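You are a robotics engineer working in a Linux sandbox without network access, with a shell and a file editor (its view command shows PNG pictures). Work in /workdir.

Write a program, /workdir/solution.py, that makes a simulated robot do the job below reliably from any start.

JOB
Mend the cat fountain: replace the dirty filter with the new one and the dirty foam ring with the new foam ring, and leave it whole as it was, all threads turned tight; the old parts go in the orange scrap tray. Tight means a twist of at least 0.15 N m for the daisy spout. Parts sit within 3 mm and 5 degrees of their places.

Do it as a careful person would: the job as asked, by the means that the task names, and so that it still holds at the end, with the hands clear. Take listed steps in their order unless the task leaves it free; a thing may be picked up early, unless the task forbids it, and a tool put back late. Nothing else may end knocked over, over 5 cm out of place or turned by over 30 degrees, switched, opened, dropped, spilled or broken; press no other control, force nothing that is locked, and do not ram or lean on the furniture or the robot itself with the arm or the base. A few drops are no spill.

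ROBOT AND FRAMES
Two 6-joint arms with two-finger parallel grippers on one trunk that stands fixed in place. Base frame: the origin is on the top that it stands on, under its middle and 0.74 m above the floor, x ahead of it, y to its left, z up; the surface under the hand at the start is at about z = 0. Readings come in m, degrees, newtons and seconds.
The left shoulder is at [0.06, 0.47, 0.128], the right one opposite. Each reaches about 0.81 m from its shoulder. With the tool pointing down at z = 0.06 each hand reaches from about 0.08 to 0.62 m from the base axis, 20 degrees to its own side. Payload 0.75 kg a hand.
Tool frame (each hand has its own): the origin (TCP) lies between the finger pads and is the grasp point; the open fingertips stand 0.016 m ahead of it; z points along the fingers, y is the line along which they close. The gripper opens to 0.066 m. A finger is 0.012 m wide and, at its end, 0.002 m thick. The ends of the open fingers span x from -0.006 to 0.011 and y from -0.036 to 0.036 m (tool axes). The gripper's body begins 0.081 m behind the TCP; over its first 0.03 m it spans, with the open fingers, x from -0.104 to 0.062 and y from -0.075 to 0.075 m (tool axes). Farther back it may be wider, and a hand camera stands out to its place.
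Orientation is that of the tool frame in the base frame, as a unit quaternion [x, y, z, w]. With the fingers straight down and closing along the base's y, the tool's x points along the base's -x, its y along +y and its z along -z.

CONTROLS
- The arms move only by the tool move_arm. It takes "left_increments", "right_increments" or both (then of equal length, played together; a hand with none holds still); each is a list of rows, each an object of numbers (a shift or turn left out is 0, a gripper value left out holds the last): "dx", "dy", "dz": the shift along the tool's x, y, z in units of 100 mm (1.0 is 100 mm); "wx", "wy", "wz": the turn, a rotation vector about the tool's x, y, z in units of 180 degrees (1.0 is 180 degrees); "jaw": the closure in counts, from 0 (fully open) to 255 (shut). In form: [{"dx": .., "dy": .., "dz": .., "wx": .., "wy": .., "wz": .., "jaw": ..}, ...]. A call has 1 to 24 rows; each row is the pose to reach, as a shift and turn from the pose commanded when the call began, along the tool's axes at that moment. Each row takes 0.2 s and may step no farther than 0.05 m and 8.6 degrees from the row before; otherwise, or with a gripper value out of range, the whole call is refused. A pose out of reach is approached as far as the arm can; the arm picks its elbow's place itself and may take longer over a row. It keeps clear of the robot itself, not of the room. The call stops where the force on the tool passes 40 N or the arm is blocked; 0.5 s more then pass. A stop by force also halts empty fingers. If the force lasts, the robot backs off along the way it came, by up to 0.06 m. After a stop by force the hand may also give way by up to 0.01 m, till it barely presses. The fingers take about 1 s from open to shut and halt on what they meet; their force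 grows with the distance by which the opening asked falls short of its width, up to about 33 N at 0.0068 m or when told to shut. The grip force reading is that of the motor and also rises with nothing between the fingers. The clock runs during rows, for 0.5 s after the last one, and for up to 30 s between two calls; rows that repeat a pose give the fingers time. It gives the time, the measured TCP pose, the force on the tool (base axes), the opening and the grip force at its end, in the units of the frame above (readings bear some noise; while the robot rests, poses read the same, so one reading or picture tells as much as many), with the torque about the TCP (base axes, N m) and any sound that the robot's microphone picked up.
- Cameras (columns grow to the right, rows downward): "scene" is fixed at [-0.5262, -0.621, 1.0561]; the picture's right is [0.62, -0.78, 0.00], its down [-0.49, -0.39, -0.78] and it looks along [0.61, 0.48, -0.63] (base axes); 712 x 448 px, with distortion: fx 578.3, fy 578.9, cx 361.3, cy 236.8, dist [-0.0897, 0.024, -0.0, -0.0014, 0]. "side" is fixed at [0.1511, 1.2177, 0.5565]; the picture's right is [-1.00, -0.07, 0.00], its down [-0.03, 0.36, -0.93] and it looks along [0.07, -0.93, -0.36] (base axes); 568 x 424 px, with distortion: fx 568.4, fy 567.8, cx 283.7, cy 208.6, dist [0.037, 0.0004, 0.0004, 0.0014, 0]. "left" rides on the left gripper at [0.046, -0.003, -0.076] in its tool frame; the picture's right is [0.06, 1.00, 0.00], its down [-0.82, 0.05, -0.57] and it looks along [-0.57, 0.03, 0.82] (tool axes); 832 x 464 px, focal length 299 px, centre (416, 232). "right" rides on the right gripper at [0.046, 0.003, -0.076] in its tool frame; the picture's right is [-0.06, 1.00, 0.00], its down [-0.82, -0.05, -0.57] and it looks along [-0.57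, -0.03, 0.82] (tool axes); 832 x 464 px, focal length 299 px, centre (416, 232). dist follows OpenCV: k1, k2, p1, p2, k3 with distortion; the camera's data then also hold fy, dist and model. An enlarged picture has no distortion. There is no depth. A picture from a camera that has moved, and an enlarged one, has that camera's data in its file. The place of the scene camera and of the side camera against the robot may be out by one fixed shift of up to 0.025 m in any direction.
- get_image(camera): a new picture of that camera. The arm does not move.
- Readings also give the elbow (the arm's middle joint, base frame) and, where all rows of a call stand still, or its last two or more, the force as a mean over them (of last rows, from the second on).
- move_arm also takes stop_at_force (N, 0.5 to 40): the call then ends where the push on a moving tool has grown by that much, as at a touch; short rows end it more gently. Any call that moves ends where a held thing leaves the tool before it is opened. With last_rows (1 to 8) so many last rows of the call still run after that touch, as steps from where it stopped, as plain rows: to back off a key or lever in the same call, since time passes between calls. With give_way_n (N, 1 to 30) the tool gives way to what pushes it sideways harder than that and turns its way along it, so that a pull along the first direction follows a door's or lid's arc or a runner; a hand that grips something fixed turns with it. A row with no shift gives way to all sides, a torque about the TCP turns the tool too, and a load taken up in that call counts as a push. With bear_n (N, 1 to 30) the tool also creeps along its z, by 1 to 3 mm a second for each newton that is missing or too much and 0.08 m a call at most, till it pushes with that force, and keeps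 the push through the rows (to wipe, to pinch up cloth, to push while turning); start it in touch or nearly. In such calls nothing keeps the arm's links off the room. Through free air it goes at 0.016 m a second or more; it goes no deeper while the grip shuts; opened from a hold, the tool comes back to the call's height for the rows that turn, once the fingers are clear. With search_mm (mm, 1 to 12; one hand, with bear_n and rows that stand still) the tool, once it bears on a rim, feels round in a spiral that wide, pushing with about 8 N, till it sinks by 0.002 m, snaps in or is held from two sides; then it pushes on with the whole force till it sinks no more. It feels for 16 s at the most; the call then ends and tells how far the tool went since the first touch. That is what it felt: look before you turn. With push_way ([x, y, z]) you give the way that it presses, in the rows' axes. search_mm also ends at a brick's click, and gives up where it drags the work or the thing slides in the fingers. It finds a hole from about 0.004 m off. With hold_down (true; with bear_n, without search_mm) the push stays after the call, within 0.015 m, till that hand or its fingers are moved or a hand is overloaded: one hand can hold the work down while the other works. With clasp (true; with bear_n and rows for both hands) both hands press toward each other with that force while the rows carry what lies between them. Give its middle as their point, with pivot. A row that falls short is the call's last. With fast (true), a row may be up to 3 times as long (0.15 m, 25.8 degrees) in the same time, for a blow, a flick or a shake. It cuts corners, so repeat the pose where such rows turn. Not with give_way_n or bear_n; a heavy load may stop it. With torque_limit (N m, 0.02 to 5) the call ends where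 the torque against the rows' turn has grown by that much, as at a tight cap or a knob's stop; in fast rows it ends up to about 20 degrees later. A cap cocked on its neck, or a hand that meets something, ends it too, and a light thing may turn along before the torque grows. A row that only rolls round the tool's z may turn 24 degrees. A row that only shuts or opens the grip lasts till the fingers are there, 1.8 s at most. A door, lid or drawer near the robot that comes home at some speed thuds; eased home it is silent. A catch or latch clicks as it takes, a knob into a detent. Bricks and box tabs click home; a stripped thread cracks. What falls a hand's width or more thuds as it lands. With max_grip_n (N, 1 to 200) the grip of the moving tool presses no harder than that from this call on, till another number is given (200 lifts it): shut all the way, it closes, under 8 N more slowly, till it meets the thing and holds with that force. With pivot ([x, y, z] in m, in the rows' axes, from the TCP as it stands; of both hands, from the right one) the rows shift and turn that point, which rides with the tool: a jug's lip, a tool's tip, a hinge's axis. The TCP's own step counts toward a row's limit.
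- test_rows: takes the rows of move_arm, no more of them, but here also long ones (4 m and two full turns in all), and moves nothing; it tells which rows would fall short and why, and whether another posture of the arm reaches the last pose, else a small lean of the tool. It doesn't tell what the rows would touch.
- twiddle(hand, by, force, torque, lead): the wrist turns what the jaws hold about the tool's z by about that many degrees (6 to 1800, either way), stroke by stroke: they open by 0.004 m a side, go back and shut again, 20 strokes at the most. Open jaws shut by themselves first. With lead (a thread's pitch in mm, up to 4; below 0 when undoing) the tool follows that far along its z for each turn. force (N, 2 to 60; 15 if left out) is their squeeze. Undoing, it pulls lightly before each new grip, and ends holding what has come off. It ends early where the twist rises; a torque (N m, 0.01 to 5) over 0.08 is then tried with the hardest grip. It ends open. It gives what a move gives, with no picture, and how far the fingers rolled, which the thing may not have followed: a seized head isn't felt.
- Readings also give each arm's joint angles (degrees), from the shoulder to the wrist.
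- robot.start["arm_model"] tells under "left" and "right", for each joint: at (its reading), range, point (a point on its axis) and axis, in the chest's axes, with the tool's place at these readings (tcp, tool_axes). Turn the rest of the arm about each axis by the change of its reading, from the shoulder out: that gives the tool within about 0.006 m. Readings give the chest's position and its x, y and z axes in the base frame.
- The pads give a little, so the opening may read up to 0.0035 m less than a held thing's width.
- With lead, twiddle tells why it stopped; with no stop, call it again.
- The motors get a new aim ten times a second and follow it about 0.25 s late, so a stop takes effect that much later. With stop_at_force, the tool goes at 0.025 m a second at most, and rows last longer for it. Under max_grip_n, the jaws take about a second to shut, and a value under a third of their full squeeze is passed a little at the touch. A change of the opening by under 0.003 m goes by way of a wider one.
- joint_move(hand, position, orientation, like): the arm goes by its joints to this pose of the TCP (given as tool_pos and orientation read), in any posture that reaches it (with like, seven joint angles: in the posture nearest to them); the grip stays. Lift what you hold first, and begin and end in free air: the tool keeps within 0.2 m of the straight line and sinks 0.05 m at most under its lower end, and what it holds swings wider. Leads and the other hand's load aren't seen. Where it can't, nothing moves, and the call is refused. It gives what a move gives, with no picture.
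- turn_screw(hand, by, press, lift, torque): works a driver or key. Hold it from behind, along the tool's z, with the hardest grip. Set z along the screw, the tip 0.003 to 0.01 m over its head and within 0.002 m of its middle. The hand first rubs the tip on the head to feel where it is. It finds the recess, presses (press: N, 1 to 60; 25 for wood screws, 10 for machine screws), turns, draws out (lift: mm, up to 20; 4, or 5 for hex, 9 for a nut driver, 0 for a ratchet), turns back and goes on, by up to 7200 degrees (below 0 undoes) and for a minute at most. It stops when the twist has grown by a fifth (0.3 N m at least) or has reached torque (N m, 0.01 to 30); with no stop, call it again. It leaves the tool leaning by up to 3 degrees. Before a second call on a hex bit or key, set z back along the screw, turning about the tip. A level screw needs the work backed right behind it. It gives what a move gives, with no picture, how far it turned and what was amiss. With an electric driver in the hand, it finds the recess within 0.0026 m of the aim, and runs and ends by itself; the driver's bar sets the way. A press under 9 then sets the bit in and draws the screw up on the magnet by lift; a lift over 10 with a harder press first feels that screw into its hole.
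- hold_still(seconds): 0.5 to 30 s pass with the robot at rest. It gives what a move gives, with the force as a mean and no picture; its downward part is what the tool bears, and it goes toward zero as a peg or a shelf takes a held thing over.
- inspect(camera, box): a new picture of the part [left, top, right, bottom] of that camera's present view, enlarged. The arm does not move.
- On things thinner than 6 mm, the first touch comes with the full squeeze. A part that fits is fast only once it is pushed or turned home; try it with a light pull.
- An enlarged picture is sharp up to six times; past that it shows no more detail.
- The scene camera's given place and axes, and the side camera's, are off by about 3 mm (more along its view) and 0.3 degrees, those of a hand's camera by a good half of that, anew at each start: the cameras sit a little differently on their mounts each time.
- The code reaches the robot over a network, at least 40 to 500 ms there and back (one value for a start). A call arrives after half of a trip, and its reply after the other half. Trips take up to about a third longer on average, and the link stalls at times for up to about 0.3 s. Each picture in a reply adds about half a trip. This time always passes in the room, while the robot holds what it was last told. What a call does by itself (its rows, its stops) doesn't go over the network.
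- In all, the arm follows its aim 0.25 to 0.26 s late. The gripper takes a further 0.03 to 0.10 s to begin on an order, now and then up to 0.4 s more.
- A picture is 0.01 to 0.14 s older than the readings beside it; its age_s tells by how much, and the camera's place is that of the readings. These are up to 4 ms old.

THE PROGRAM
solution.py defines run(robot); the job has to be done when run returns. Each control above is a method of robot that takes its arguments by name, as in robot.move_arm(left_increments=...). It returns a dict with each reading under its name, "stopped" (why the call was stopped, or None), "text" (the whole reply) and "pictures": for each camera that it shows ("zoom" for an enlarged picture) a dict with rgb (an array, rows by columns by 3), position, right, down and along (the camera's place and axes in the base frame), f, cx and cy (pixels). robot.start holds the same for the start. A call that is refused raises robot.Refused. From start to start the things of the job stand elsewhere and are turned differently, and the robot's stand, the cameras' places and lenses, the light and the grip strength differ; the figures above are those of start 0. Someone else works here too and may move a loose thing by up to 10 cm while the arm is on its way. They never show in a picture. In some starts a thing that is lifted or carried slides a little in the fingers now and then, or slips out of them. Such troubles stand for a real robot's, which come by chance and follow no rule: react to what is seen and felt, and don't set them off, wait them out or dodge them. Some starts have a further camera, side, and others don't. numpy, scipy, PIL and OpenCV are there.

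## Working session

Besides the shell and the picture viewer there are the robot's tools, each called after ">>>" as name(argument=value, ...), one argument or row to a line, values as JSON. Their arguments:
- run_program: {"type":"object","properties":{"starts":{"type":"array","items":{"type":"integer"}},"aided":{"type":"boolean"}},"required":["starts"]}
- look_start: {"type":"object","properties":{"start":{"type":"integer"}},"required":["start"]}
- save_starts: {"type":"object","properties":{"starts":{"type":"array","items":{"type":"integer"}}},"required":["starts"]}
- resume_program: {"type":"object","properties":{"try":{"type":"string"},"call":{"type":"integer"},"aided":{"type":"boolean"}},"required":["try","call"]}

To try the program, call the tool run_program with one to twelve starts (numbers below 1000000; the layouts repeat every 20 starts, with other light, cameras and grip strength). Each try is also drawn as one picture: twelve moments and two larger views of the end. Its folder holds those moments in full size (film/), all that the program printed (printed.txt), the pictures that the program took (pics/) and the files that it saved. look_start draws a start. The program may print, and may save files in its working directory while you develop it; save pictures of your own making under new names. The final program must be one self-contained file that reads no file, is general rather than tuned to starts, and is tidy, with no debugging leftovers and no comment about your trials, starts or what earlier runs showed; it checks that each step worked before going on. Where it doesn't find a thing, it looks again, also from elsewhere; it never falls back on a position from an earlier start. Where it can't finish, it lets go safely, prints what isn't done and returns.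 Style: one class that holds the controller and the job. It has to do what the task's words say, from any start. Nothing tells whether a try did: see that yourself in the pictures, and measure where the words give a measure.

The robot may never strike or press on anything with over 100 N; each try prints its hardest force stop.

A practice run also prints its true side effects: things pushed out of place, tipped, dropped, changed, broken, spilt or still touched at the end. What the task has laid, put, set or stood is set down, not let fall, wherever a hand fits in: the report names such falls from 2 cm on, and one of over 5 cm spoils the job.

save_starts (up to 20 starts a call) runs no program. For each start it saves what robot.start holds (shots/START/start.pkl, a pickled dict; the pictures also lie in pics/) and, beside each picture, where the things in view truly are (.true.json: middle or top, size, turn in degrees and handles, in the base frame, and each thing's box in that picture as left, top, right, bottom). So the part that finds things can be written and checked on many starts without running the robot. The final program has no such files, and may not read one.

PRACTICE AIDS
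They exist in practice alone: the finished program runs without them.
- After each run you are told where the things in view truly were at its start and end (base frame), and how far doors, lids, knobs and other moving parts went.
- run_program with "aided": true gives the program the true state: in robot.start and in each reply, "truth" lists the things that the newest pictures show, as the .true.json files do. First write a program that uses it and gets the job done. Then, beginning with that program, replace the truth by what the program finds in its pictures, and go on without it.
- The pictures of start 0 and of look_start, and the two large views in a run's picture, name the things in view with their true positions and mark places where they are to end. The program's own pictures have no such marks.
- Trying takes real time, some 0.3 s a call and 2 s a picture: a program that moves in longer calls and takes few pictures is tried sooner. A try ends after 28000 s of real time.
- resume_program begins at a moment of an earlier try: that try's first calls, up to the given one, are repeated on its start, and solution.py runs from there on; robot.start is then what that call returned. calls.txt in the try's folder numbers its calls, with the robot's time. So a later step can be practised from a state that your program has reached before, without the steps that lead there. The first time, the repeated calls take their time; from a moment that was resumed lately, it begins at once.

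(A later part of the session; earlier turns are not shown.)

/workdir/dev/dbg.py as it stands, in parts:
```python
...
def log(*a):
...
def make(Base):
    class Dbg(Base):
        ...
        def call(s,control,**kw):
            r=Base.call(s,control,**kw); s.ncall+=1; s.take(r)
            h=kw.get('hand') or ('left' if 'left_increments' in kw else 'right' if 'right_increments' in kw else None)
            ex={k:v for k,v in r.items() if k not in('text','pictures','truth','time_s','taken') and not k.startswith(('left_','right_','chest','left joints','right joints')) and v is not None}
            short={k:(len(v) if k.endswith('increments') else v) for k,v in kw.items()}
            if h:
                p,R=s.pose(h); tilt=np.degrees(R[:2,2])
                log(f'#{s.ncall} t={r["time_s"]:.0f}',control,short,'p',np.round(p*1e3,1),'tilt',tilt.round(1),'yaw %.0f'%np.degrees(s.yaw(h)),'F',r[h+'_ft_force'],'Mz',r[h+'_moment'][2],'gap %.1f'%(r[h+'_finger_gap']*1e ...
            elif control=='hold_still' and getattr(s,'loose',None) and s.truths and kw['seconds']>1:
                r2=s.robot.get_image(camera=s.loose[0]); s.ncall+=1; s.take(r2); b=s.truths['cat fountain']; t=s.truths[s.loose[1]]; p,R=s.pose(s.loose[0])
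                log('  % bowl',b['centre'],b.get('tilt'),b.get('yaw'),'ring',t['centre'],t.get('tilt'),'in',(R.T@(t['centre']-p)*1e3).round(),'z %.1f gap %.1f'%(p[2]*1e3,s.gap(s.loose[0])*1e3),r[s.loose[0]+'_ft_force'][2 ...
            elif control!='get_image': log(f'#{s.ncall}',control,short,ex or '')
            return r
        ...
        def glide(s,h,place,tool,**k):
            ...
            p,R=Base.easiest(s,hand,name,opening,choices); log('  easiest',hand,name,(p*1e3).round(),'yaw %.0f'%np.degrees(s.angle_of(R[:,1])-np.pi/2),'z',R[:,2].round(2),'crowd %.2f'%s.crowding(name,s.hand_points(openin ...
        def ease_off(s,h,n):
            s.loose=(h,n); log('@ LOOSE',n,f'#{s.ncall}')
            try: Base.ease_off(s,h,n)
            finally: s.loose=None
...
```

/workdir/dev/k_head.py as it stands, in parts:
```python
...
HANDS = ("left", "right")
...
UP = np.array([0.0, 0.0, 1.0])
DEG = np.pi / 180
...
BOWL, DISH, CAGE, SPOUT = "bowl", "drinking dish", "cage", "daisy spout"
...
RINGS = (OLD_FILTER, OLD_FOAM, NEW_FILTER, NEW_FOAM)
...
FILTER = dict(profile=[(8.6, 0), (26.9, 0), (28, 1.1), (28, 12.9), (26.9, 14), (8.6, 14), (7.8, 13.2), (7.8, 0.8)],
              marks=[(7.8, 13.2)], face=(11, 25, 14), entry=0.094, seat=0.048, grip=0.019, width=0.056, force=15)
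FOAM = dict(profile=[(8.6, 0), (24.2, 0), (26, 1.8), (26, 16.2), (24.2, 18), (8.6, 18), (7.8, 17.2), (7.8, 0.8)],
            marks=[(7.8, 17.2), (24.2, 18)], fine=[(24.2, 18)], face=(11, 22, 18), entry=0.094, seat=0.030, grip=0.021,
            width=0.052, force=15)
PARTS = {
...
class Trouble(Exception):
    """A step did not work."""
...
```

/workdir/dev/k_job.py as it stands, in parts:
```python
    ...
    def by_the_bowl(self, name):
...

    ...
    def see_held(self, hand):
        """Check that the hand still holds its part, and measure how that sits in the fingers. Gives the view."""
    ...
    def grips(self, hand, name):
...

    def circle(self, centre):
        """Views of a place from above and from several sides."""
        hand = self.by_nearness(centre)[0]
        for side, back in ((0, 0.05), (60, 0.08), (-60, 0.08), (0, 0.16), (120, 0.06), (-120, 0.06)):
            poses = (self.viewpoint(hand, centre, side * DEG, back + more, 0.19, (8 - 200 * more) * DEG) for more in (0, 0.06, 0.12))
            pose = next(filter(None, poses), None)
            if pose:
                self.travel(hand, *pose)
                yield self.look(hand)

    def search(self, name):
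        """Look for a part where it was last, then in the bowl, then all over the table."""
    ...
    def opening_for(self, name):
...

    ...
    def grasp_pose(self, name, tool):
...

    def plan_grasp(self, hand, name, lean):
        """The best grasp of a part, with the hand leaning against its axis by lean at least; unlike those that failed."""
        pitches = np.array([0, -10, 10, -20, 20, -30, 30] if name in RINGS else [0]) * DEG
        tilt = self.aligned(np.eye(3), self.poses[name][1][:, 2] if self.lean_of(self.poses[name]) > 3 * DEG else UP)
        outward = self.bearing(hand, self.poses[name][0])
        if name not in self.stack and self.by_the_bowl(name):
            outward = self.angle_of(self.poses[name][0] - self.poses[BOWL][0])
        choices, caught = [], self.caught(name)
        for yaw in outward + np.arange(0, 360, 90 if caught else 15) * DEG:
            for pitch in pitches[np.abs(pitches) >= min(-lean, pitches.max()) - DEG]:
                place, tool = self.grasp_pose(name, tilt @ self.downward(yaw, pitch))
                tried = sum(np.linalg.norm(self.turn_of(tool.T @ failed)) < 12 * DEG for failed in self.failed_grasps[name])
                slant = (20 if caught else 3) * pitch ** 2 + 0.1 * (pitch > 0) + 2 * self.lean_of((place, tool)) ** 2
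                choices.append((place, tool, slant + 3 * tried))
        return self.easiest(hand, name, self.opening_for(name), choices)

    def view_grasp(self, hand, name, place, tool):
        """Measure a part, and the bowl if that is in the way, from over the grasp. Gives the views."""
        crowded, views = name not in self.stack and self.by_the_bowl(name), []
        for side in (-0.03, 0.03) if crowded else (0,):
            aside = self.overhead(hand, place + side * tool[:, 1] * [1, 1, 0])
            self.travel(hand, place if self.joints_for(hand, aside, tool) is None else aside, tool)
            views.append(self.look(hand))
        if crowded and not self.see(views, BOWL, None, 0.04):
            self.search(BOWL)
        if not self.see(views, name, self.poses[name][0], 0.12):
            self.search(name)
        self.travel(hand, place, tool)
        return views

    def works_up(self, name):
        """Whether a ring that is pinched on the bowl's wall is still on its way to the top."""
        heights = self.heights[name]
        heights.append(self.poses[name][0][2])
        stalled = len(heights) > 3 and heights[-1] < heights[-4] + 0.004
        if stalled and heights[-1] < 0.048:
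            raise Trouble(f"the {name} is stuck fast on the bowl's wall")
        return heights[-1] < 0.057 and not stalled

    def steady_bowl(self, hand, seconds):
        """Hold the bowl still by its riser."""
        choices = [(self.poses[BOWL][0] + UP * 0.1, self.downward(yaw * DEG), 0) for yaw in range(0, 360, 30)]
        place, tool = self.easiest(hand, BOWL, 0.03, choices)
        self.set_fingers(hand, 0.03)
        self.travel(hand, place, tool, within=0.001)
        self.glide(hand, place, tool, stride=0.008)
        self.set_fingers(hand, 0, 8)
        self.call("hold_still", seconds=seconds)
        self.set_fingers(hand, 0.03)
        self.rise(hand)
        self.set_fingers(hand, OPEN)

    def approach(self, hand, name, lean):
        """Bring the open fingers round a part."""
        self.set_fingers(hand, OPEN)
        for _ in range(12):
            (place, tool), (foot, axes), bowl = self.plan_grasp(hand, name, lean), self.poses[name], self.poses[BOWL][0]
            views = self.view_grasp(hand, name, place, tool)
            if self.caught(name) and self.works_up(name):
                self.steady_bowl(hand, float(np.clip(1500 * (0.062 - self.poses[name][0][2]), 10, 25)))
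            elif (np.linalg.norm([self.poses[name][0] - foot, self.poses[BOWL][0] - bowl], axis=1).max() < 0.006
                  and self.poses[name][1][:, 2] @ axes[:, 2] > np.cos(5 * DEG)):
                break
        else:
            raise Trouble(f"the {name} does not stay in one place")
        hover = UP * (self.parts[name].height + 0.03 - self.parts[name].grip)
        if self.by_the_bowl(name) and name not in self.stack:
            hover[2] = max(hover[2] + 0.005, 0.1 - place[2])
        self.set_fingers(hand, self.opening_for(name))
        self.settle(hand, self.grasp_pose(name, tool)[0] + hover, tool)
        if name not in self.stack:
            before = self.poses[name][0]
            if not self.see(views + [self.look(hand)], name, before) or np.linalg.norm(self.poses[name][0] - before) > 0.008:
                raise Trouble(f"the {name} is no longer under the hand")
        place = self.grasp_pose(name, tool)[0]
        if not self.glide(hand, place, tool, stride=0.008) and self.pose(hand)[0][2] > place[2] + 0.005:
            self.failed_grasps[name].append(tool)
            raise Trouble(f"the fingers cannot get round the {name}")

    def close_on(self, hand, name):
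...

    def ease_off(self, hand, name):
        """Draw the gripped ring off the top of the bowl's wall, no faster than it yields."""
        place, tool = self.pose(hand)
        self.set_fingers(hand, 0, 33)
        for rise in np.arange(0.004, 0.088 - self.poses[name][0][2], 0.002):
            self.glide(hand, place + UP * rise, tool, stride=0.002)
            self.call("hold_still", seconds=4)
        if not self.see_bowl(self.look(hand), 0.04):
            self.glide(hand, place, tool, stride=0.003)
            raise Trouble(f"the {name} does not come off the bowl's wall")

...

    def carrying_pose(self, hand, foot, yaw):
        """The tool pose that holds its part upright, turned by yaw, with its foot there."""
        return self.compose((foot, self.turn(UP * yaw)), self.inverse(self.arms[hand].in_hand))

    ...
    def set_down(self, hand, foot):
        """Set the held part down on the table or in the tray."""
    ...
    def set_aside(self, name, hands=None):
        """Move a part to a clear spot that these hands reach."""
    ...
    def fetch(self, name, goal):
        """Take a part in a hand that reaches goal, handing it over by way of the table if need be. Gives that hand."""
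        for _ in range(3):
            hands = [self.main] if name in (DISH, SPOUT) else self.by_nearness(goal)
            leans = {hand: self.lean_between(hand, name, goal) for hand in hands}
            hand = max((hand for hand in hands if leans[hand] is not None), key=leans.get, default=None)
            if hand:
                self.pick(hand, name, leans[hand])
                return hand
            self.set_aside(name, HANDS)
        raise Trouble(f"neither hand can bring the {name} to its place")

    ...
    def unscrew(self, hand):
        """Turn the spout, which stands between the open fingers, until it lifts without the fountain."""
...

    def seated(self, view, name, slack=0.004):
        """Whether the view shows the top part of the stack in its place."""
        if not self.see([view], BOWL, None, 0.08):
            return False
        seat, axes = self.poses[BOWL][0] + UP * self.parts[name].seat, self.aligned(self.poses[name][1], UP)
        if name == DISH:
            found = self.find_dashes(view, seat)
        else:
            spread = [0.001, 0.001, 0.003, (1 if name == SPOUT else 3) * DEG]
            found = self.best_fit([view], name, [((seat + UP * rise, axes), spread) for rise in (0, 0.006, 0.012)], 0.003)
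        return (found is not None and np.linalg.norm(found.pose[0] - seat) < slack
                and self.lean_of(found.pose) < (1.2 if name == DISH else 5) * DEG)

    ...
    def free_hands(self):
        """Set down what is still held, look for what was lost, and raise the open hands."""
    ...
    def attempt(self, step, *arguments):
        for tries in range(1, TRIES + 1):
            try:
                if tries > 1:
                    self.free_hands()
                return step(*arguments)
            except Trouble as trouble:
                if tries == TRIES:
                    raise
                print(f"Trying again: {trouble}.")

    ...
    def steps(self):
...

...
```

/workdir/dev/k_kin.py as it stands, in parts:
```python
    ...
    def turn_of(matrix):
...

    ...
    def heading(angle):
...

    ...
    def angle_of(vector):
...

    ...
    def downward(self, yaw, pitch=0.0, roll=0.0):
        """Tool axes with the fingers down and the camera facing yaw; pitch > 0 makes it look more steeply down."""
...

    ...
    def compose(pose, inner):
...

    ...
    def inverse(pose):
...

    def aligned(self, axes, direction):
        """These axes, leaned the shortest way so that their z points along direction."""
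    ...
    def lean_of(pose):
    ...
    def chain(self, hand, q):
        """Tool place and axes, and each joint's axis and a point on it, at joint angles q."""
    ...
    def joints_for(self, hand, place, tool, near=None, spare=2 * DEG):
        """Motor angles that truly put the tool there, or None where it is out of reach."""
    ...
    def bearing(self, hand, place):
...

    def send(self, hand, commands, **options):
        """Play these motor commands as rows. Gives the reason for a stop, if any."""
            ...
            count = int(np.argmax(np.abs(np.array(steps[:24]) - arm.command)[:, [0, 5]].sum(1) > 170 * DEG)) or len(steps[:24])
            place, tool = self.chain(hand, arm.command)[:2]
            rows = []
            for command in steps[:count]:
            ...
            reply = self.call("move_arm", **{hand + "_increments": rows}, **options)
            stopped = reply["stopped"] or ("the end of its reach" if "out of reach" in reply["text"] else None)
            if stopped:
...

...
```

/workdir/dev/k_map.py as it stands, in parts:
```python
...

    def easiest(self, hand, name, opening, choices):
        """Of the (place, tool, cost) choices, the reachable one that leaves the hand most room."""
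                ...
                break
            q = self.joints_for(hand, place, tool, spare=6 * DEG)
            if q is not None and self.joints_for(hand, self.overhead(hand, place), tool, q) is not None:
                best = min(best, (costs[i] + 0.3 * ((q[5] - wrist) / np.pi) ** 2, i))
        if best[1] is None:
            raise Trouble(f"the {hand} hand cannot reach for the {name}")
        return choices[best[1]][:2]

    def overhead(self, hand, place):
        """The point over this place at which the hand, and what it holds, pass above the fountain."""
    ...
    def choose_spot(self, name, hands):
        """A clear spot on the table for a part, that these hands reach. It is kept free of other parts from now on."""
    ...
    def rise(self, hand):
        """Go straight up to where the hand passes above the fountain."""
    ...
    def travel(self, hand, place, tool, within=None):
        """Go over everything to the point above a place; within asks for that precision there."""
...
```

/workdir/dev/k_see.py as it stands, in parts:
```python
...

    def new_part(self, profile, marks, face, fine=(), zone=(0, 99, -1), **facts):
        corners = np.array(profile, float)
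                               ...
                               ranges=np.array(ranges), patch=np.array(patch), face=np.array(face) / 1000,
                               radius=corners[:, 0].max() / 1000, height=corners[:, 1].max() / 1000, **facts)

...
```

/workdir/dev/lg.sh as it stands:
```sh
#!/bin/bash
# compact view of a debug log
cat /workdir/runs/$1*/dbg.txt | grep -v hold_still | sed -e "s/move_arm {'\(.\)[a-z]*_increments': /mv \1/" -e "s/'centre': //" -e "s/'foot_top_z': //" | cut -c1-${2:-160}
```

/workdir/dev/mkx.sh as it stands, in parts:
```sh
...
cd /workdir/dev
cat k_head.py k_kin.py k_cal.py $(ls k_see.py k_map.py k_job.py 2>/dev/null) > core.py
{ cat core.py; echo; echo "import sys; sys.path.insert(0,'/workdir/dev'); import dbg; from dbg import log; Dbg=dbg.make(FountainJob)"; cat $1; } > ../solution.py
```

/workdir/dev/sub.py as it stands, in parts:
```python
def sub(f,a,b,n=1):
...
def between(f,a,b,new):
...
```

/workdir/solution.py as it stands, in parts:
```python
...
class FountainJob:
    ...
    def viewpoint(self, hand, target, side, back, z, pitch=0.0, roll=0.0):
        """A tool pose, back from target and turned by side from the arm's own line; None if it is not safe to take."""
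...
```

```bash
cd /workdir/dev; cp k_job.py k_job_v3.py; cp k_kin.py k_kin_v3.py; cp k_map.py k_map_v3.py; cat > e4.py <<'E'
from sub import *
# rows helper
between('k_kin.py','''            place, tool = self.chain(hand, arm.command)[:2]
            rows = []''','''            stopped = reply["stopped"] or''','''            reply = self.call("move_arm", **self.rows(hand, steps[:count]), **options)
''')
sub('k_kin.py','''    def send(self, hand, commands, **options):''','''    def rows(self, hand, commands):
        """Motor commands as the rows of a call."""
        place, tool = self.chain(hand, self.arms[hand].command)[:2]
        rows, turn = [], np.zeros(3)
        for command in commands:
            to, axes = self.chain(hand, command)[:2]
            short = self.turn_of(tool.T @ axes)
            long = short * (1 - 2 * np.pi / max(np.linalg.norm(short), 1e-9))
            turn = short if np.linalg.norm(short - turn) <= np.linalg.norm(long - turn) else long
            values = np.r_[tool.T @ (to - place) * 10, turn / np.pi].round(7)
            rows.append(dict(zip(("dx", "dy", "dz", "wx", "wy", "wz"), values.tolist())))
        return {hand + "_increments": rows}

    def send(self, hand, commands, **options):''')
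sub('k_map.py','''            q = self.joints_for(hand, place, tool, spare=6 * DEG)
            if q is not None and self.joints_for(hand, self.overhead(hand, place), tool, q) is not None:
                best = min(best, (costs[i] + 0.3 * ((q[5] - wrist) / np.pi) ** 2, i))
''','''            q = self.joints_for(hand, place, tool, spare=6 * DEG)
            cost = np.inf if q is None else costs[i] + 0.3 * ((q[5] - wrist) / np.pi) ** 2
            if cost < best[0] and self.reaches(hand, place, tool):
                best = (cost, i)
''')
sub('k_map.py','''    def easiest(self, hand''','''    def reaches(self, hand, place, tool):
        """Whether the hand gets to this pose from above and, with a little to spare, keeps clear of the robot itself."""
        arm = self.arms[hand]
        to_body = min(-place[:2], arm.shoulder - place[:2], key=np.linalg.norm)
        near = np.linalg.norm(to_body) < 0.23
        place = place + near * np.r_[0.008 * self.heading(self.angle_of(to_body)), -0.005]
        above, down = (self.joints_for(hand, at, tool) for at in (self.overhead(hand, place), place))
        if above is None or down is None:
            return False
        path = [*np.linspace(arm.command, above, 9)[1:], down]
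        return not near or "fall short" not in self.call("test_rows", **self.rows(hand, path))["text"]

    def easiest(self, hand''')
sub('k_job.py','''            poses = (self.viewpoint(hand, centre, side * DEG, back + more, 0.19, (8 - 200 * more) * DEG) for more in (0, 0.06, 0.12))
            pose = next(filter(None, poses), None)
''','''            poses = (self.viewpoint(hand, centre, side * DEG, back + more, 0.19, (8 - 200 * more) * DEG) for more in (0, 0.06, 0.12))
            pose = next((pose for pose in poses if pose and self.reaches(hand, *pose)), None)
''')
sub('k_job.py','''            self.travel(hand, place if self.joints_for(hand, aside, tool) is None else aside, tool)
''','''            self.travel(hand, aside if side and self.reaches(hand, aside, tool) else place, tool)
''')
between('k_job.py','    def plan_grasp(self','    def view_grasp(self','''    def plan_grasp(self, hand, name, lean):
        """The best grasp of a part, unlike those that failed. On a ring the hand leans against its axis by lean at least;
        on the other parts it leans only where nothing else will do."""
        ring, caught = name in RINGS, self.caught(name)
        steepest = 50 if ring else 0 if name in self.stack else 30
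        pitches = np.arange(-steepest, steepest + 1, 10) * DEG
        tilt = self.aligned(np.eye(3), self.poses[name][1][:, 2] if self.lean_of(self.poses[name]) > 3 * DEG else UP)
        outward = self.bearing(hand, self.poses[name][0])
        if name not in self.stack and self.by_the_bowl(name):
            outward = self.angle_of(self.poses[name][0] - self.poses[BOWL][0])
        choices = []
        for yaw in outward + np.arange(0, 360, 90 if caught else 15) * DEG:
            for pitch in pitches[np.abs(pitches) >= -lean * ring - DEG]:
                place, tool = self.grasp_pose(name, tilt @ self.downward(yaw, pitch))
                tried = sum(np.linalg.norm(self.turn_of(tool.T @ failed)) < 12 * DEG for failed in self.failed_grasps[name])
                slant = (20 if caught else 3) * pitch ** 2 + 0.1 * (pitch > 0) + 2 * self.lean_of((place, tool)) ** 2
                choices.append((place, tool, slant + 3 * tried + 20 * (abs(pitch) > self.parts[name].slant)))
        return self.easiest(hand, name, self.opening_for(name), choices)

''')
between('k_job.py','    def works_up(self','    def steady_bowl(self','''    def works_up(self, name):
        """Whether a ring that is pinched on the bowl's wall is still on its way to the top."""
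        heights = self.heights[name]
        heights.append(self.poses[name][0][2])
        stalled = len(heights) > 2 and heights[-1] < heights[-3] + 0.002
        if stalled and heights[-1] < 0.05:
            raise Trouble(f"the {name} is stuck fast on the bowl's wall")
        return not stalled

''')
sub('k_job.py','''    def steady_bowl(self, hand, seconds):
        """Hold the bowl still by its riser."""''','''    def steady_bowl(self, hand):
        """Hold the bowl still by its riser for a while."""''')
sub('k_job.py','seconds=seconds)','seconds=30)')
sub('k_job.py','self.steady_bowl(hand, float(np.clip(1500 * (0.062 - self.poses[name][0][2]), 10, 25)))','self.steady_bowl(hand)')
sub('k_job.py','        for _ in range(12):\n            (place, tool)','        for _ in range(15):\n            (place, tool)')
sub('k_job.py','''            self.failed_grasps[name].append(tool)
''','')
between('k_job.py','    def ease_off(self','    def carrying_pose(self','''    def pull(self, hand):
        """Go a little way up. Gives the force that this takes."""
        place, tool = self.pose(hand)
        self.glide(hand, place + UP * 0.007, tool, stride=0.007)
        return -self.state[hand + "_ft_force"][2]

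    def ease_out(self, hand, name):
        """Take hold of a ring that may be pinched in the bowl, and give it time to yield while the bowl's weight hangs on it."""
        place, tool = self.pose(hand)
        unladen = self.pull(hand)
        self.glide(hand, place, tool, stride=0.007)
        self.close_on(hand, name)
        for _ in range(5):
            laden = self.pull(hand) > unladen + 3
            if not self.grips(hand, name):
                raise Trouble(f"the {name} has left the {hand} hand")
            if not laden:
                return
            self.call("hold_still", seconds=30)
        self.glide(hand, place, tool, stride=0.003)
        raise Trouble(f"the {name} does not come out of the bowl")

    def pick(self, hand, name, lean):
        """Take a part and lift it clear."""
        arm, part = self.arms[hand], self.parts[name]
        try:
            self.approach(hand, name, lean)
        except Trouble:
            self.failed_grasps[name].append(self.pose(hand)[1])
            raise
        unscrewing = name == SPOUT and name in self.stack
        if unscrewing:
            self.unscrew(hand)
        place, tool = self.pose(hand)
        foot, axes = self.compose(self.inverse((place, tool)), self.poses[name])
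        clear = place + UP * max(part.entry - self.poses[name][0][2], 0.005)
        if name in RINGS and name not in self.stack and self.by_the_bowl(name):
            self.ease_out(hand, name)
        elif not unscrewing:
            self.close_on(hand, name)
        arm.holds, arm.in_hand = name, (foot * [1, 0, 1], self.aligned(axes, axes[:, 2] * [1, 0, 1]))
        self.stack = [other for other in self.stack if other != name]
        if self.by_the_bowl(name) and clear[2] > self.pose(hand)[0][2]:
            self.glide(hand, clear, tool, stride=0.012)
        self.rise(hand)
        self.see_held(hand)

''')
sub('k_job.py','''        """Take a part in a hand that reaches goal, handing it over by way of the table if need be. Gives that hand."""
        for _ in range(3):''','''        """Take a part well in a hand that reaches goal, by way of the table if need be. Gives that hand."""
        for _ in range(4):''')
sub('k_job.py','''            if hand:
                self.pick(hand, name, leans[hand])
                return hand
            self.set_aside(name, HANDS)
''','''            if hand is None:
                self.set_aside(name, HANDS)
                continue
            self.pick(hand, name, leans[hand])
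            if self.lean_of(self.arms[hand].in_hand) < self.parts[name].slant + 2 * DEG:
                return hand
            self.set_down(hand, self.choose_spot(name, [hand]))
''')
sub('k_job.py','''                if tries > 1:
                    self.free_hands()
''','''                if tries > 1:
                    self.free_hands()
                if tries > 1 and self.room is not None:
                    self.search(BOWL)
''')
sub('k_head.py','grip=0.019, width=0.056, force=15)','grip=0.019, width=0.056, force=15,\n              slant=32 * DEG)')
sub('k_head.py','width=0.052, force=15)','width=0.052, force=15, slant=32 * DEG)')
sub('k_see.py','fine=(), zone=(0, 99, -1), **facts','fine=(), zone=(0, 99, -1), slant=5 * DEG, **facts')
sub('k_see.py','height=corners[:, 1].max() / 1000, **facts','height=corners[:, 1].max() / 1000, slant=slant, **facts')
between('dbg.py','        def ease_off(s,h,n):','        def seated(','''        def ease_out(s,h,n):
            s.loose=(h,n); log('@ LOOSE',n,f'#{s.ncall}')
            try: Base.ease_out(s,h,n)
            finally: s.loose=None
        def pull(s,h):
            r=Base.pull(s,h); log('  % pull',r); return r
''')
sub('dbg.py',"elif control!='get_image':","elif control not in('get_image','test_rows'):")
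sub('dbg.py',"            if h:\n                p,R","            if h and control!='test_rows':\n                p,R")
E
python3 e4.py; sed -n '/def send/,/return None/p' k_kin.py; ./mkx.sh x13.py; python3 -m pyflakes ../solution.py 2>/dev/null | head
```

```text
    def send(self, hand, commands, **options):
        """Play these motor commands as rows. Gives the reason for a stop, if any."""
        arm = self.arms[hand]
        steps, last = [], arm.command
        for command in commands:
            (a, a_axes), (b, b_axes) = self.chain(hand, last)[:2], self.chain(hand, command)[:2]
            turn = self.turn_of(a_axes.T @ b_axes)
            rolls_only = np.linalg.norm(b - a) < 1e-5 and np.linalg.norm(turn[:2]) < 1e-4
            count = 1 + int(max(np.linalg.norm(b - a) / 0.047, np.linalg.norm(turn) / ((23 if rolls_only else 8.2) * DEG)))
            steps += list(np.linspace(last, command, count + 1)[1:])
            last = command
        while steps:
            count = int(np.argmax(np.abs(np.array(steps[:24]) - arm.command)[:, [0, 5]].sum(1) > 170 * DEG)) or len(steps[:24])
            reply = self.call("move_arm", **self.rows(hand, steps[:count]), **options)
            stopped = reply["stopped"] or ("the end of its reach" if "out of reach" in reply["text"] else None)
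            if stopped:
                arm.command = self.joints(hand)
                return stopped
            arm.command, steps = steps[count - 1], steps[count:]
        return None
```

>>> run_program(
  starts=[200,213,233,208,228,248,237,257,201,205,212,219],
  aided=true,
)

```text
start 200: the program ran to its end; ended at 1361 s after 744 calls; force stops 0; side effects: none; picture: runs/035_start200/film.png
truly, at the start (base frame, m): cat fountain middle [0.22, 0.212, 0.047], turned -108.0 degrees; new filter middle [0.217, 0.347, 0.007], turned -94.0 degrees; drinking dish middle [0.22, 0.212, 0.084], turned -108.0 degrees; daisy spout middle [0.22, 0.212, 0.111], turned -108.0 degrees; orange scrap tray top [0.279, -0.038, 0.004], turned 95.0 degrees; watering can middle [0.64, -0.41, 0.106], turned -90.0 degrees; leaflet middle [0.535, 0.13, 0.133], turned -108.0 degrees
truly, at the end (base frame, m): cat fountain middle [0.221, 0.213, 0.047], turned -108.0 degrees; new filter middle [0.221, 0.214, 0.055], turned -67.0 degrees; drinking dish middle [0.222, 0.213, 0.084], turned -109.0 degrees; daisy spout middle [0.221, 0.213, 0.111], turned 111.0 degrees; dirty filter middle [0.275, -0.003, 0.011], turned -166.0 degrees; dirty foam ring middle [0.283, -0.067, 0.013], turned -137.0 degrees; orange scrap tray top [0.279, -0.038, 0.004], turned 95.0 degrees; watering can middle [0.64, -0.41, 0.106], turned -90.0 degrees; small scrubbing brush middle [0.629, 0.553, 0.042], turned -75.0 degrees

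start 213: the program ran to its end; ended at 1296 s after 955 calls; force stops 0; side effects: none; picture: runs/035_start213/film.png
truly, at the start (base frame, m): cat fountain middle [0.084, 0.247, 0.047], turned -83.0 degrees; new foam ring middle [0.282, 0.007, 0.009], turned -7.0 degrees; new filter middle [0.134, 0.297, 0.015], turned -58.0 degrees; drinking dish middle [0.084, 0.247, 0.084], turned -83.0 degrees; daisy spout middle [0.084, 0.247, 0.111], turned -83.0 degrees; orange scrap tray top [0.228, -0.109, 0.004], turned -117.0 degrees; watering can middle [0.54, -0.51, 0.106], turned -90.0 degrees; small scrubbing brush middle [0.529, 0.453, 0.042], turned -75.0 degrees; leaflet middle [0.48, 0.031, 0.133], turned -99.0 degrees; orange scrap tray middle [0.228, -0.109, 0.013], turned -117.0 degrees
truly, at the end (base frame, m): cat fountain middle [0.083, 0.256, 0.047], turned -82.0 degrees; new foam ring middle [0.083, 0.256, 0.039], turned 53.0 degrees; new filter middle [0.083, 0.256, 0.055], turned 0.0 degrees; drinking dish middle [0.084, 0.256, 0.084], turned -80.0 degrees; daisy spout middle [0.083, 0.256, 0.111], turned 137.0 degrees; dirty filter middle [0.243, -0.076, 0.011], turned -139.0 degrees; dirty foam ring middle [0.213, -0.137, 0.013], turned -170.0 degrees; orange scrap tray top [0.228, -0.109, 0.004], turned -117.0 degrees; watering can middle [0.54, -0.51, 0.106], turned -90.0 degrees; small scrubbing brush middle [0.529, 0.453, 0.042], turned -75.0 degrees
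Trying again: the daisy spout does not go on.

start 233: the program ran to its end; ended at 1423 s after 835 calls; force stops 0; side effects: none; picture: runs/035_start233/film.png
truly, at the start (base frame, m): cat fountain middle [0.084, 0.247, 0.047], turned -83.0 degrees; new foam ring middle [0.282, 0.007, 0.009], turned -7.0 degrees; new filter middle [0.134, 0.297, 0.015], turned -58.0 degrees; drinking dish middle [0.084, 0.247, 0.084], turned -83.0 degrees; daisy spout middle [0.084, 0.247, 0.111], turned -83.0 degrees; orange scrap tray top [0.228, -0.109, 0.004], turned -117.0 degrees; watering can middle [0.54, -0.51, 0.106], turned -90.0 degrees; small scrubbing brush middle [0.529, 0.453, 0.042], turned -75.0 degrees; orange scrap tray middle [0.228, -0.109, 0.013], turned -117.0 degrees
truly, at the end (base frame, m): cat fountain middle [0.083, 0.249, 0.047], turned -83.0 degrees; new foam ring middle [0.082, 0.25, 0.039], turned 53.0 degrees; new filter middle [0.082, 0.249, 0.055], turned 27.0 degrees; drinking dish middle [0.083, 0.25, 0.084], turned -82.0 degrees; daisy spout middle [0.083, 0.249, 0.111], turned 125.0 degrees; dirty filter middle [0.243, -0.082, 0.011], turned -62.0 degrees; dirty foam ring middle [0.213, -0.143, 0.013], turned 148.0 degrees; orange scrap tray top [0.228, -0.109, 0.004], turned -117.0 degrees; watering can middle [0.54, -0.51, 0.106], turned -90.0 degrees; small scrubbing brush middle [0.529, 0.453, 0.042], turned -75.0 degrees

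start 208: the program ran to its end; ended at 1122 s after 676 calls; force stops 0; side effects: none; picture: runs/035_start208/film.png
truly, at the start (base frame, m): cat fountain middle [0.186, 0.092, 0.047], turned -65.0 degrees; new foam ring middle [0.097, 0.083, 0.017], turned -99.0 degrees; new filter middle [0.092, 0.184, 0.007], turned -88.0 degrees; drinking dish middle [0.186, 0.092, 0.084], turned -65.0 degrees; daisy spout middle [0.186, 0.092, 0.111], turned -65.0 degrees; orange scrap tray top [0.31, -0.116, 0.004], turned -178.0 degrees; orange scrap tray middle [0.31, -0.116, 0.013], turned -178.0 degrees; leaflet middle [0.573, -0.157, 0.133], turned -93.0 degrees; small scrubbing brush middle [0.579, 0.403, 0.042], turned -75.0 degrees
truly, at the end (base frame, m): cat fountain middle [0.185, 0.091, 0.047], turned -52.0 degrees; new foam ring middle [0.093, -0.029, 0.009], turned -145.0 degrees; new filter middle [0.092, 0.184, 0.007], turned -88.0 degrees; filter cage middle [0.297, 0.444, 0.022], turned -60.0 degrees; drinking dish middle [0.35, 0.274, 0.02], turned -60.0 degrees; daisy spout middle [0.356, 0.044, 0.03], turned -171.0 degrees; dirty filter middle [0.279, -0.114, 0.011], turned -139.0 degrees; dirty foam ring middle [0.347, -0.113, 0.013], turned -98.0 degrees; orange scrap tray top [0.31, -0.116, 0.004], turned -178.0 degrees; orange scrap tray middle [0.31, -0.116, 0.013], turned -178.0 degrees; watering can middle [0.59, -0.56, 0.106], turned -90.0 degrees
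Trying again: the left hand met something (stopped in row 1 (left hand): the held thing left the tool; the commanded pose is now the measured one).
Trying again: a pose is out of the left arm's reach.
Trying again: a pose is out of the left arm's reach.
Trying again: a pose is out of the left arm's reach.
Trying again: a pose is out of the left arm's reach.
Trying again: a pose is out of the left arm's reach.
Trying again: a pose is out of the left arm's reach.
failed put on the new foam ring Trouble("a pose is out of the left arm's reach")

start 228: the program ran to its end; ended at 1489 s after 1059 calls; force stops 0; side effects: none; picture: runs/035_start228/film.png
truly, at the start (base frame, m): cat fountain middle [0.186, 0.092, 0.047], turned -65.0 degrees; new foam ring middle [0.096, 0.083, 0.017], turned -101.0 degrees; new filter middle [0.092, 0.184, 0.007], turned -88.0 degrees; drinking dish middle [0.186, 0.092, 0.084], turned -65.0 degrees; daisy spout middle [0.186, 0.092, 0.111], turned -65.0 degrees; orange scrap tray top [0.31, -0.116, 0.004], turned -178.0 degrees; watering can middle [0.59, -0.56, 0.106], turned -90.0 degrees; leaflet middle [0.573, -0.157, 0.133], turned -93.0 degrees; orange scrap tray middle [0.31, -0.116, 0.013], turned -178.0 degrees; small scrubbing brush middle [0.579, 0.403, 0.042], turned -75.0 degrees
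truly, at the end (base frame, m): cat fountain middle [0.195, 0.075, 0.047], turned -65.0 degrees; new foam ring middle [0.196, 0.075, 0.039], turned -156.0 degrees; new filter middle [0.196, 0.075, 0.055], turned -141.0 degrees; drinking dish middle [0.195, 0.076, 0.084], turned -67.0 degrees; daisy spout middle [0.195, 0.075, 0.111], turned 164.0 degrees; dirty filter middle [0.279, -0.116, 0.011], turned -4.0 degrees; dirty foam ring middle [0.346, -0.112, 0.013], turned -103.0 degrees; orange scrap tray top [0.311, -0.114, 0.004], turned -178.0 degrees; watering can middle [0.59, -0.56, 0.106], turned -90.0 degrees; small scrubbing brush middle [0.579, 0.403, 0.042], turned -75.0 degrees; orange scrap tray middle [0.311, -0.114, 0.013], turned -178.0 degrees
Trying again: the left hand met something (stopped in row 3 (left hand): the held thing left the tool; the commanded pose is now the measured one).

start 248: the program ran to its end; ended at 2231 s after 1375 calls; force stops 0; side effects: none; picture: runs/035_start248/film.png
truly, at the start (base frame, m): cat fountain middle [0.186, 0.092, 0.047], turned -65.0 degrees; new foam ring middle [0.096, 0.083, 0.017], turned -101.0 degrees; new filter middle [0.092, 0.184, 0.007], turned -88.0 degrees; drinking dish middle [0.186, 0.092, 0.084], turned -65.0 degrees; daisy spout middle [0.186, 0.092, 0.111], turned -65.0 degrees; orange scrap tray top [0.31, -0.116, 0.004], turned -178.0 degrees; orange scrap tray middle [0.31, -0.116, 0.013], turned -178.0 degrees; leaflet middle [0.573, -0.157, 0.133], turned -93.0 degrees; small scrubbing brush middle [0.579, 0.403, 0.042], turned -75.0 degrees
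truly, at the end (base frame, m): cat fountain middle [0.168, 0.104, 0.047], turned -36.0 degrees; new foam ring middle [0.167, 0.104, 0.039], turned -124.0 degrees; new filter middle [0.167, 0.104, 0.055], turned 52.0 degrees; drinking dish middle [0.168, 0.104, 0.084], turned -50.0 degrees; daisy spout middle [0.168, 0.104, 0.111], turned -175.0 degrees; dirty filter middle [0.281, -0.12, 0.011], turned 11.0 degrees; dirty foam ring middle [0.348, -0.119, 0.013], turned -129.0 degrees; orange scrap tray top [0.31, -0.122, 0.004], turned -179.0 degrees; watering can middle [0.59, -0.56, 0.106], turned -90.0 degrees; small scrubbing brush middle [0.579, 0.403, 0.042], turned -75.0 degrees; orange scrap tray middle [0.31, -0.122, 0.013], turned -179.0 degrees
Trying again: the left hand met something (stopped in row 1 (left hand): the held thing left the tool; the commanded pose is now the measured one).
Trying again: the left hand met something (stopped in row 3 (left hand): the held thing left the tool; the commanded pose is now the measured one).
Trying again: the drinking dish is no longer under the hand.
Trying again: the daisy spout does not go on.
Trying again: the daisy spout does not go on.

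start 237: the program ran to its end; ended at 1479 s after 1447 calls; force stops 0; side effects: none; picture: runs/035_start237/film.png
truly, at the start (base frame, m): cat fountain middle [0.29, 0.15, 0.047], turned -26.0 degrees; new filter middle [0.223, 0.208, 0.015], turned -87.0 degrees; drinking dish middle [0.29, 0.15, 0.084], turned -26.0 degrees; daisy spout middle [0.29, 0.15, 0.111], turned -26.0 degrees; watering can middle [0.64, -0.46, 0.106], turned -90.0 degrees; orange scrap tray middle [0.26, -0.26, 0.013], turned -90.0 degrees; small scrubbing brush middle [0.629, 0.503, 0.042], turned -75.0 degrees; leaflet middle [0.612, 0.037, 0.133], turned -89.0 degrees
truly, at the end (base frame, m): cat fountain middle [0.283, 0.152, 0.047], turned -20.0 degrees; new filter middle [0.282, 0.152, 0.055], turned -41.0 degrees; drinking dish middle [0.282, 0.153, 0.084], turned -21.0 degrees; daisy spout middle [0.283, 0.152, 0.111], turned -173.0 degrees; dirty filter middle [0.265, -0.224, 0.011], turned -42.0 degrees; dirty foam ring middle [0.261, -0.294, 0.013], turned 130.0 degrees; orange scrap tray top [0.26, -0.26, 0.004], turned -90.0 degrees; orange scrap tray middle [0.26, -0.26, 0.013], turned -90.0 degrees; watering can middle [0.64, -0.46, 0.106], turned -90.0 degrees; small scrubbing brush middle [0.629, 0.503, 0.042], turned -75.0 degrees

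start 257: the program ran to its end; ended at 2347 s after 1741 calls; force stops 0; side effects: none; picture: runs/035_start257/film.png
truly, at the start (base frame, m): cat fountain middle [0.29, 0.15, 0.047], turned -26.0 degrees; new filter middle [0.223, 0.208, 0.015], turned -87.0 degrees; drinking dish middle [0.29, 0.15, 0.084], turned -26.0 degrees; daisy spout middle [0.29, 0.15, 0.111], turned -26.0 degrees; orange scrap tray top [0.26, -0.26, 0.004], turned -90.0 degrees; orange scrap tray middle [0.26, -0.26, 0.013], turned -90.0 degrees; leaflet middle [0.612, 0.037, 0.133], turned -89.0 degrees
truly, at the end (base frame, m): cat fountain middle [0.285, 0.158, 0.047], turned -26.0 degrees; drinking dish middle [0.285, 0.159, 0.084], turned -26.0 degrees; daisy spout middle [0.285, 0.158, 0.111], turned -162.0 degrees; dirty filter middle [0.26, -0.226, 0.011], turned 24.0 degrees; dirty foam ring middle [0.262, -0.293, 0.013], turned -135.0 degrees; orange scrap tray top [0.261, -0.26, 0.004], turned -90.0 degrees; orange scrap tray middle [0.261, -0.26, 0.013], turned -90.0 degrees; watering can middle [0.64, -0.46, 0.106], turned -90.0 degrees; small scrubbing brush middle [0.629, 0.503, 0.042], turned -75.0 degrees
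Trying again: the new foam ring does not come out of the bowl.
Trying again: the new filter is no longer under the hand.
Trying again: the daisy spout does not go on.
Trying again: the daisy spout does not go on.

start 201: the program ran to its end; ended at 1176 s after 754 calls; force stops 0; side effects: none; picture: runs/035_start201/film.png
truly, at the start (base frame, m): cat fountain middle [0.243, 0.106, 0.047], turned -42.0 degrees; new filter middle [0.208, 0.252, 0.007], turned -87.0 degrees; drinking dish middle [0.243, 0.106, 0.084], turned -42.0 degrees; daisy spout middle [0.243, 0.106, 0.111], turned -42.0 degrees; orange scrap tray top [0.31, -0.26, 0.004], turned -90.0 degrees; leaflet middle [0.541, 0.133, 0.133], turned -80.0 degrees; orange scrap tray middle [0.31, -0.26, 0.013], turned -90.0 degrees
truly, at the end (base frame, m): cat fountain middle [0.244, 0.109, 0.047], turned -42.0 degrees; new filter middle [0.244, 0.109, 0.055], turned -47.0 degrees; drinking dish middle [0.245, 0.108, 0.084], turned -43.0 degrees; daisy spout middle [0.244, 0.109, 0.111], turned 171.0 degrees; dirty filter middle [0.315, -0.225, 0.011], turned 29.0 degrees; dirty foam ring middle [0.313, -0.294, 0.013], turned -23.0 degrees; orange scrap tray top [0.31, -0.26, 0.004], turned -90.0 degrees; orange scrap tray middle [0.31, -0.26, 0.013], turned -90.0 degrees; watering can middle [0.69, -0.46, 0.106], turned -90.0 degrees

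start 205: the program ran to its end; ended at 1433 s after 860 calls; force stops 0; side effects: none; picture: runs/035_start205/film.png
truly, at the start (base frame, m): cat fountain middle [0.288, 0.165, 0.047], turned -103.0 degrees; new filter middle [0.219, 0.271, 0.007], turned -86.0 degrees; drinking dish middle [0.288, 0.165, 0.084], turned -103.0 degrees; daisy spout middle [0.288, 0.165, 0.111], turned -103.0 degrees; orange scrap tray top [0.21, -0.26, 0.004], turned -90.0 degrees; watering can middle [0.59, -0.46, 0.106], turned -90.0 degrees; small scrubbing brush middle [0.579, 0.503, 0.042], turned -75.0 degrees; orange scrap tray middle [0.21, -0.26, 0.013], turned -90.0 degrees; leaflet middle [0.549, 0.034, 0.133], turned -89.0 degrees
truly, at the end (base frame, m): cat fountain middle [0.291, 0.173, 0.047], turned -101.0 degrees; new filter middle [0.29, 0.174, 0.055], turned -88.0 degrees; drinking dish middle [0.29, 0.174, 0.084], turned -98.0 degrees; daisy spout middle [0.291, 0.173, 0.111], turned 97.0 degrees; dirty filter middle [0.214, -0.226, 0.011], turned -128.0 degrees; dirty foam ring middle [0.216, -0.294, 0.013], turned -101.0 degrees; orange scrap tray top [0.21, -0.26, 0.004], turned -90.0 degrees; orange scrap tray middle [0.21, -0.26, 0.013], turned -90.0 degrees; watering can middle [0.59, -0.46, 0.106], turned -90.0 degrees; small scrubbing brush middle [0.579, 0.503, 0.042], turned -75.0 degrees

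start 212: the program ran to its end; ended at 1449 s after 1067 calls; force stops 0; side effects: none; picture: runs/035_start212/film.png
truly, at the start (base frame, m): cat fountain middle [0.309, 0.245, 0.047], turned -52.0 degrees; new filter middle [0.25, 0.352, 0.007], turned -96.0 degrees; drinking dish middle [0.309, 0.245, 0.084], turned -52.0 degrees; daisy spout middle [0.309, 0.245, 0.111], turned -52.0 degrees; orange scrap tray top [0.31, -0.21, 0.004], turned -90.0 degrees; watering can middle [0.69, -0.41, 0.106], turned -90.0 degrees; orange scrap tray middle [0.31, -0.21, 0.013], turned -90.0 degrees; leaflet middle [0.602, 0.185, 0.133], turned -96.0 degrees
truly, at the end (base frame, m): cat fountain middle [0.309, 0.247, 0.047], turned -52.0 degrees; new filter middle [0.308, 0.248, 0.055], turned -75.0 degrees; drinking dish middle [0.308, 0.247, 0.084], turned -51.0 degrees; daisy spout middle [0.309, 0.247, 0.111], turned 172.0 degrees; dirty filter middle [0.317, -0.177, 0.011], turned -93.0 degrees; dirty foam ring middle [0.315, -0.246, 0.013], turned -44.0 degrees; orange scrap tray top [0.31, -0.21, 0.004], turned -90.0 degrees; orange scrap tray middle [0.31, -0.21, 0.013], turned -90.0 degrees
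Trying again: the daisy spout does not go on.
Trying again: the daisy spout does not go on.

start 219: the program ran to its end; ended at 1228 s after 814 calls; force stops 0; side effects: none; picture: runs/035_start219/film.png
truly, at the start (base frame, m): cat fountain middle [0.197, -0.046, 0.047], turned -110.0 degrees; new foam ring middle [0.298, 0.17, 0.009], turned -101.0 degrees; new filter middle [0.317, 0.268, 0.007], turned -101.0 degrees; drinking dish middle [0.197, -0.046, 0.084], turned -110.0 degrees; daisy spout middle [0.197, -0.046, 0.111], turned -110.0 degrees; orange scrap tray top [0.26, -0.31, 0.004], turned -90.0 degrees; leaflet middle [0.525, 0.069, 0.133], turned -78.0 degrees; orange scrap tray middle [0.26, -0.31, 0.013], turned -90.0 degrees
truly, at the end (base frame, m): cat fountain middle [0.195, -0.052, 0.047], turned -113.0 degrees; new foam ring middle [0.195, -0.052, 0.039], turned -57.0 degrees; new filter middle [0.194, -0.052, 0.055], turned -27.0 degrees; filter cage middle [0.194, -0.052, 0.057], turned -115.0 degrees; drinking dish middle [0.194, -0.053, 0.084], turned -113.0 degrees; daisy spout middle [0.195, -0.052, 0.111], turned 94.0 degrees; dirty filter middle [0.261, -0.275, 0.011], turned -89.0 degrees; dirty foam ring middle [0.263, -0.344, 0.013], turned -89.0 degrees; orange scrap tray top [0.26, -0.31, 0.004], turned -90.0 degrees; orange scrap tray middle [0.26, -0.31, 0.013], turned -90.0 degrees; watering can middle [0.64, -0.51, 0.106], turned -90.0 degrees; small scrubbing brush middle [0.629, 0.453, 0.042], turned -75.0 degrees
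```

```bash
cd /workdir/dev; for r in 208 228 248; do echo == $r; ./lg.sh 035_start$r 150 | awk '/STEP 8/{f=1} /slip_on/{f=0} f' | grep -E "^(@ [LT]|> steady|> set_d|  %|  ~ see True new|  easiest .* new)" | sed -e 's/  ~ see True new //' -e 's/  easiest \([a-z]\)[a-z]* new [a-z ]*/ G \1 /' -e 's/lean.*true//' | awk '/^ G /{g=$0;next} /LOOSE|TROUBLE|set_d/{print g} /^> steady/{next} {if($0!=p)print; p=$0}' | cut -c1-125 | head -30; done
```

```text
== 208
foam ring [93.  79.6 28.8]  tilt 6 yaw -94.0
foam ring [91.5 78.1 45.3]  tilt 6 yaw -94.0
foam ring [90.9 78.5 53.7]  tilt 5 yaw -93.0
foam ring [90.2 78.7 60.3]  tilt 6 yaw -93.0
foam ring [89.8 78.8 62.9]  tilt 7 yaw -95.0
foam ring [89.8 79.1 63.6]  tilt 7 yaw -95.0
foam ring [90.  78.9 64.3]  tilt 7 yaw -95.0
foam ring [89.9 78.8 64.2]  tilt 7 yaw -95.0
 G l [88. 79. 80.] yaw -80 z [ 0.14 -0.18 -0.97] crowd 2.34
@ LOOSE new foam ring #608
  % pull 5.1
  % pull 10.7
  % bowl [0.185, 0.091, 0.047] 0 -52.0 ring [0.093, -0.029, 0.009] 180 in [-81. -20. 110.] z 98.7 gap 0.0 -0.6
 G l [88. 79. 80.] yaw -80 z [ 0.14 -0.18 -0.97] crowd 2.34
@ TROUBLE in pick #619 Trouble('the left hand met something (stopped in row 1 (left hand): the held thing left the tool; the 
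 G l [88. 83. 80.] yaw -262 z [ 0.13 -0.21 -0.97] crowd 1.51
@ TROUBLE in approach #628 Trouble("a pose is out of the left arm's reach")
 G l [88. 83. 80.] yaw -262 z [ 0.13 -0.21 -0.97] crowd 1.52
@ TROUBLE in approach #636 Trouble("a pose is out of the left arm's reach")
 G l [88. 83. 80.] yaw -262 z [ 0.13 -0.21 -0.97] crowd 1.51
@ TROUBLE in approach #644 Trouble("a pose is out of the left arm's reach")
 G l [88. 83. 80.] yaw -262 z [ 0.13 -0.21 -0.97] crowd 1.49
@ TROUBLE in approach #652 Trouble("a pose is out of the left arm's reach")
 G l [88. 83. 80.] yaw -262 z [ 0.13 -0.21 -0.97] crowd 1.51
@ TROUBLE in approach #660 Trouble("a pose is out of the left arm's reach")
 G l [88. 83. 80.] yaw -262 z [ 0.13 -0.21 -0.97] crowd 1.51
@ TROUBLE in approach #668 Trouble("a pose is out of the left arm's reach")
 G l [88. 83. 80.] yaw -262 z [ 0.13 -0.21 -0.97] crowd 1.50
@ TROUBLE in approach #676 Trouble("a pose is out of the left arm's reach")
== 228
foam ring [92.2 82.  27.5]  tilt 6 yaw -99.0
foam ring [91.  82.3 42.8]  tilt 6 yaw -99.0
foam ring [90.8 82.4 53.4]  tilt 5 yaw -98.0
foam ring [90.1 82.6 59.2]  tilt 6 yaw -98.0
foam ring [90.  82.7 63.1]  tilt 7 yaw -100.0
foam ring [90.1 82.4 63.4]  tilt 7 yaw -100.0
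foam ring [90.3 82.4 64.3]  tilt 8 yaw -100.0
foam ring [90.3 82.3 64.3]  tilt 8 yaw -100.0
 G l [88. 86. 80.] yaw -266 z [ 0.13 -0.17 -0.98] crowd 1.33
@ LOOSE new foam ring #614
  % pull 6.0
  % pull 7.0
 G l [88. 86. 80.] yaw -266 z [ 0.13 -0.17 -0.98] crowd 1.33
@ TROUBLE in pick #624 Trouble('the left hand met something (stopped in row 3 (left hand): the held thing left the tool; the 
foam ring [65.4 48.3 -0.4]  tilt 180 yaw -76.0
foam ring [65.3 48.3 -1.3]  tilt 180 yaw -76.0
foam ring [65.9 48.1 -0.7]  tilt 180 yaw -76.0
== 248
foam ring [89.1 61.5 28. ]  tilt 6 yaw -83.0
foam ring [87.4 59.3 44.3]  tilt 6 yaw -83.0
foam ring [86.3 59.4 53.6]  tilt 5 yaw -82.0
foam ring [85.7 59.4 60.4]  tilt 6 yaw -82.0
foam ring [85.6 59.2 62.6]  tilt 7 yaw -84.0
foam ring [85.6 59.2 63.5]  tilt 7 yaw -84.0
foam ring [85.5 59.2 63.9]  tilt 7 yaw -84.0
foam ring [85.3 59.3 63.8]  tilt 7 yaw -84.0
 G l [84. 57. 79.] yaw -68 z [ 0.13  0.01 -0.99] crowd 3.80
@ LOOSE new foam ring #616
  % pull 7.7
  % pull 13.1
  % bowl [0.17, 0.098, 0.048] 1 -46.0 ring [0.083, 0.058, 0.076] 6 in [ 5.  1. 20.] z 96.5 gap 49.9 -4.6
 G l [84. 57. 79.] yaw -68 z [ 0.13  0.01 -0.99] crowd 3.80
@ TROUBLE in pick #628 Trouble('the left hand met something (stopped in row 1 (left hand): the held thing left the tool; the 
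foam ring [80.  58.8 65.4]  tilt 7 yaw -81.0
foam ring [80.1 58.9 65.6]  tilt 7 yaw -81.0
 G l [84. 57. 80.] yaw -64 z [ 0.12  0.   -0.99] crowd 3.80
@ LOOSE new foam ring #655
  % pull 6.9
  % pull 4.2
 G l [84. 57. 80.] yaw -64 z [ 0.12  0.   -0.99] crowd 3.80
@ TROUBLE in pick #664 Trouble('the left hand met something (stopped in row 3 (left hand): the held thing left the tool; the 
foam ring [85.9 47.8 64.6]  tilt 0 yaw -77.0
foam ring [85.8 53.9 69.6]  tilt 0 yaw -77.0
foam ring [85.6 54.4 69.2]  tilt 0 yaw -77.0
foam ring [85.7 54.4 69.1]  tilt 0 yaw -77.0
 G l [90. 51. 91.] yaw -31 z [-0.29  0.18 -0.94] crowd 0.56
@ LOOSE new foam ring #709
  % pull 5.0
```

```bash
cd /workdir/dev; for r in 213 233 237 257 200 201 205 212; do echo == $r; ./lg.sh 035_start$r 130 | grep -E "^(@ LOOSE|  % pull|  % bowl|> steady)" | sed -e 's/  % pull/p/' -e 's/  % bowl.*ring/ring/' -e 's/ gap.*//'| tr '\n' ';' | cut -c1-900; echo; done
```

```text
== 213
@ LOOSE new filter #413;p 7.4;p 16.3;ring [0.127, 0.291, 0.039] 9 in [ 3.  1. 18.] z 53.8;p 9.4;

== 233
@ LOOSE new filter #422;p 8.3;p 7.7;

== 237
> steady_bowl left t=872;@ LOOSE new filter #1022;p 8.8;p 8.8;@ LOOSE new foam ring #1091;p 7.2;p 8.3;

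== 257
> steady_bowl left t=1078;@ LOOSE new filter #984;p 7.6;p 8.9;@ LOOSE new foam ring #1046;p -0.5;p 8.6;ring [0.255, 0.106, 0.036] 1 in [ 5.  2. 11.] z 45.9;p 8.1;ring [0.256, 0.103, 0.05] 2 in [ 4.  2. 12.] z 60.3;p 8.9;ring [0.257, 0.101, 0.064] 3 in [ 5.  3. 12.] z 74.3;p 8.0;ring [0.259, 0.098, 0.08] 4 in [ 5.  3. 11.] z 89.6;p 8.6;ring [0.26, 0.095, 0.095] 5 in [ 5.  3. 12.] z 104.9;@ LOOSE new foam ring #1125;p 8.5;p 9.4;

== 200
@ LOOSE new foam ring #402;p 8.0;p 9.4;

== 201
@ LOOSE new foam ring #423;p 7.2;p 7.9;

== 205
@ LOOSE new foam ring #519;p 7.3;p 7.4;

== 212
@ LOOSE new foam ring #538;p 9.1;p 9.0;
```

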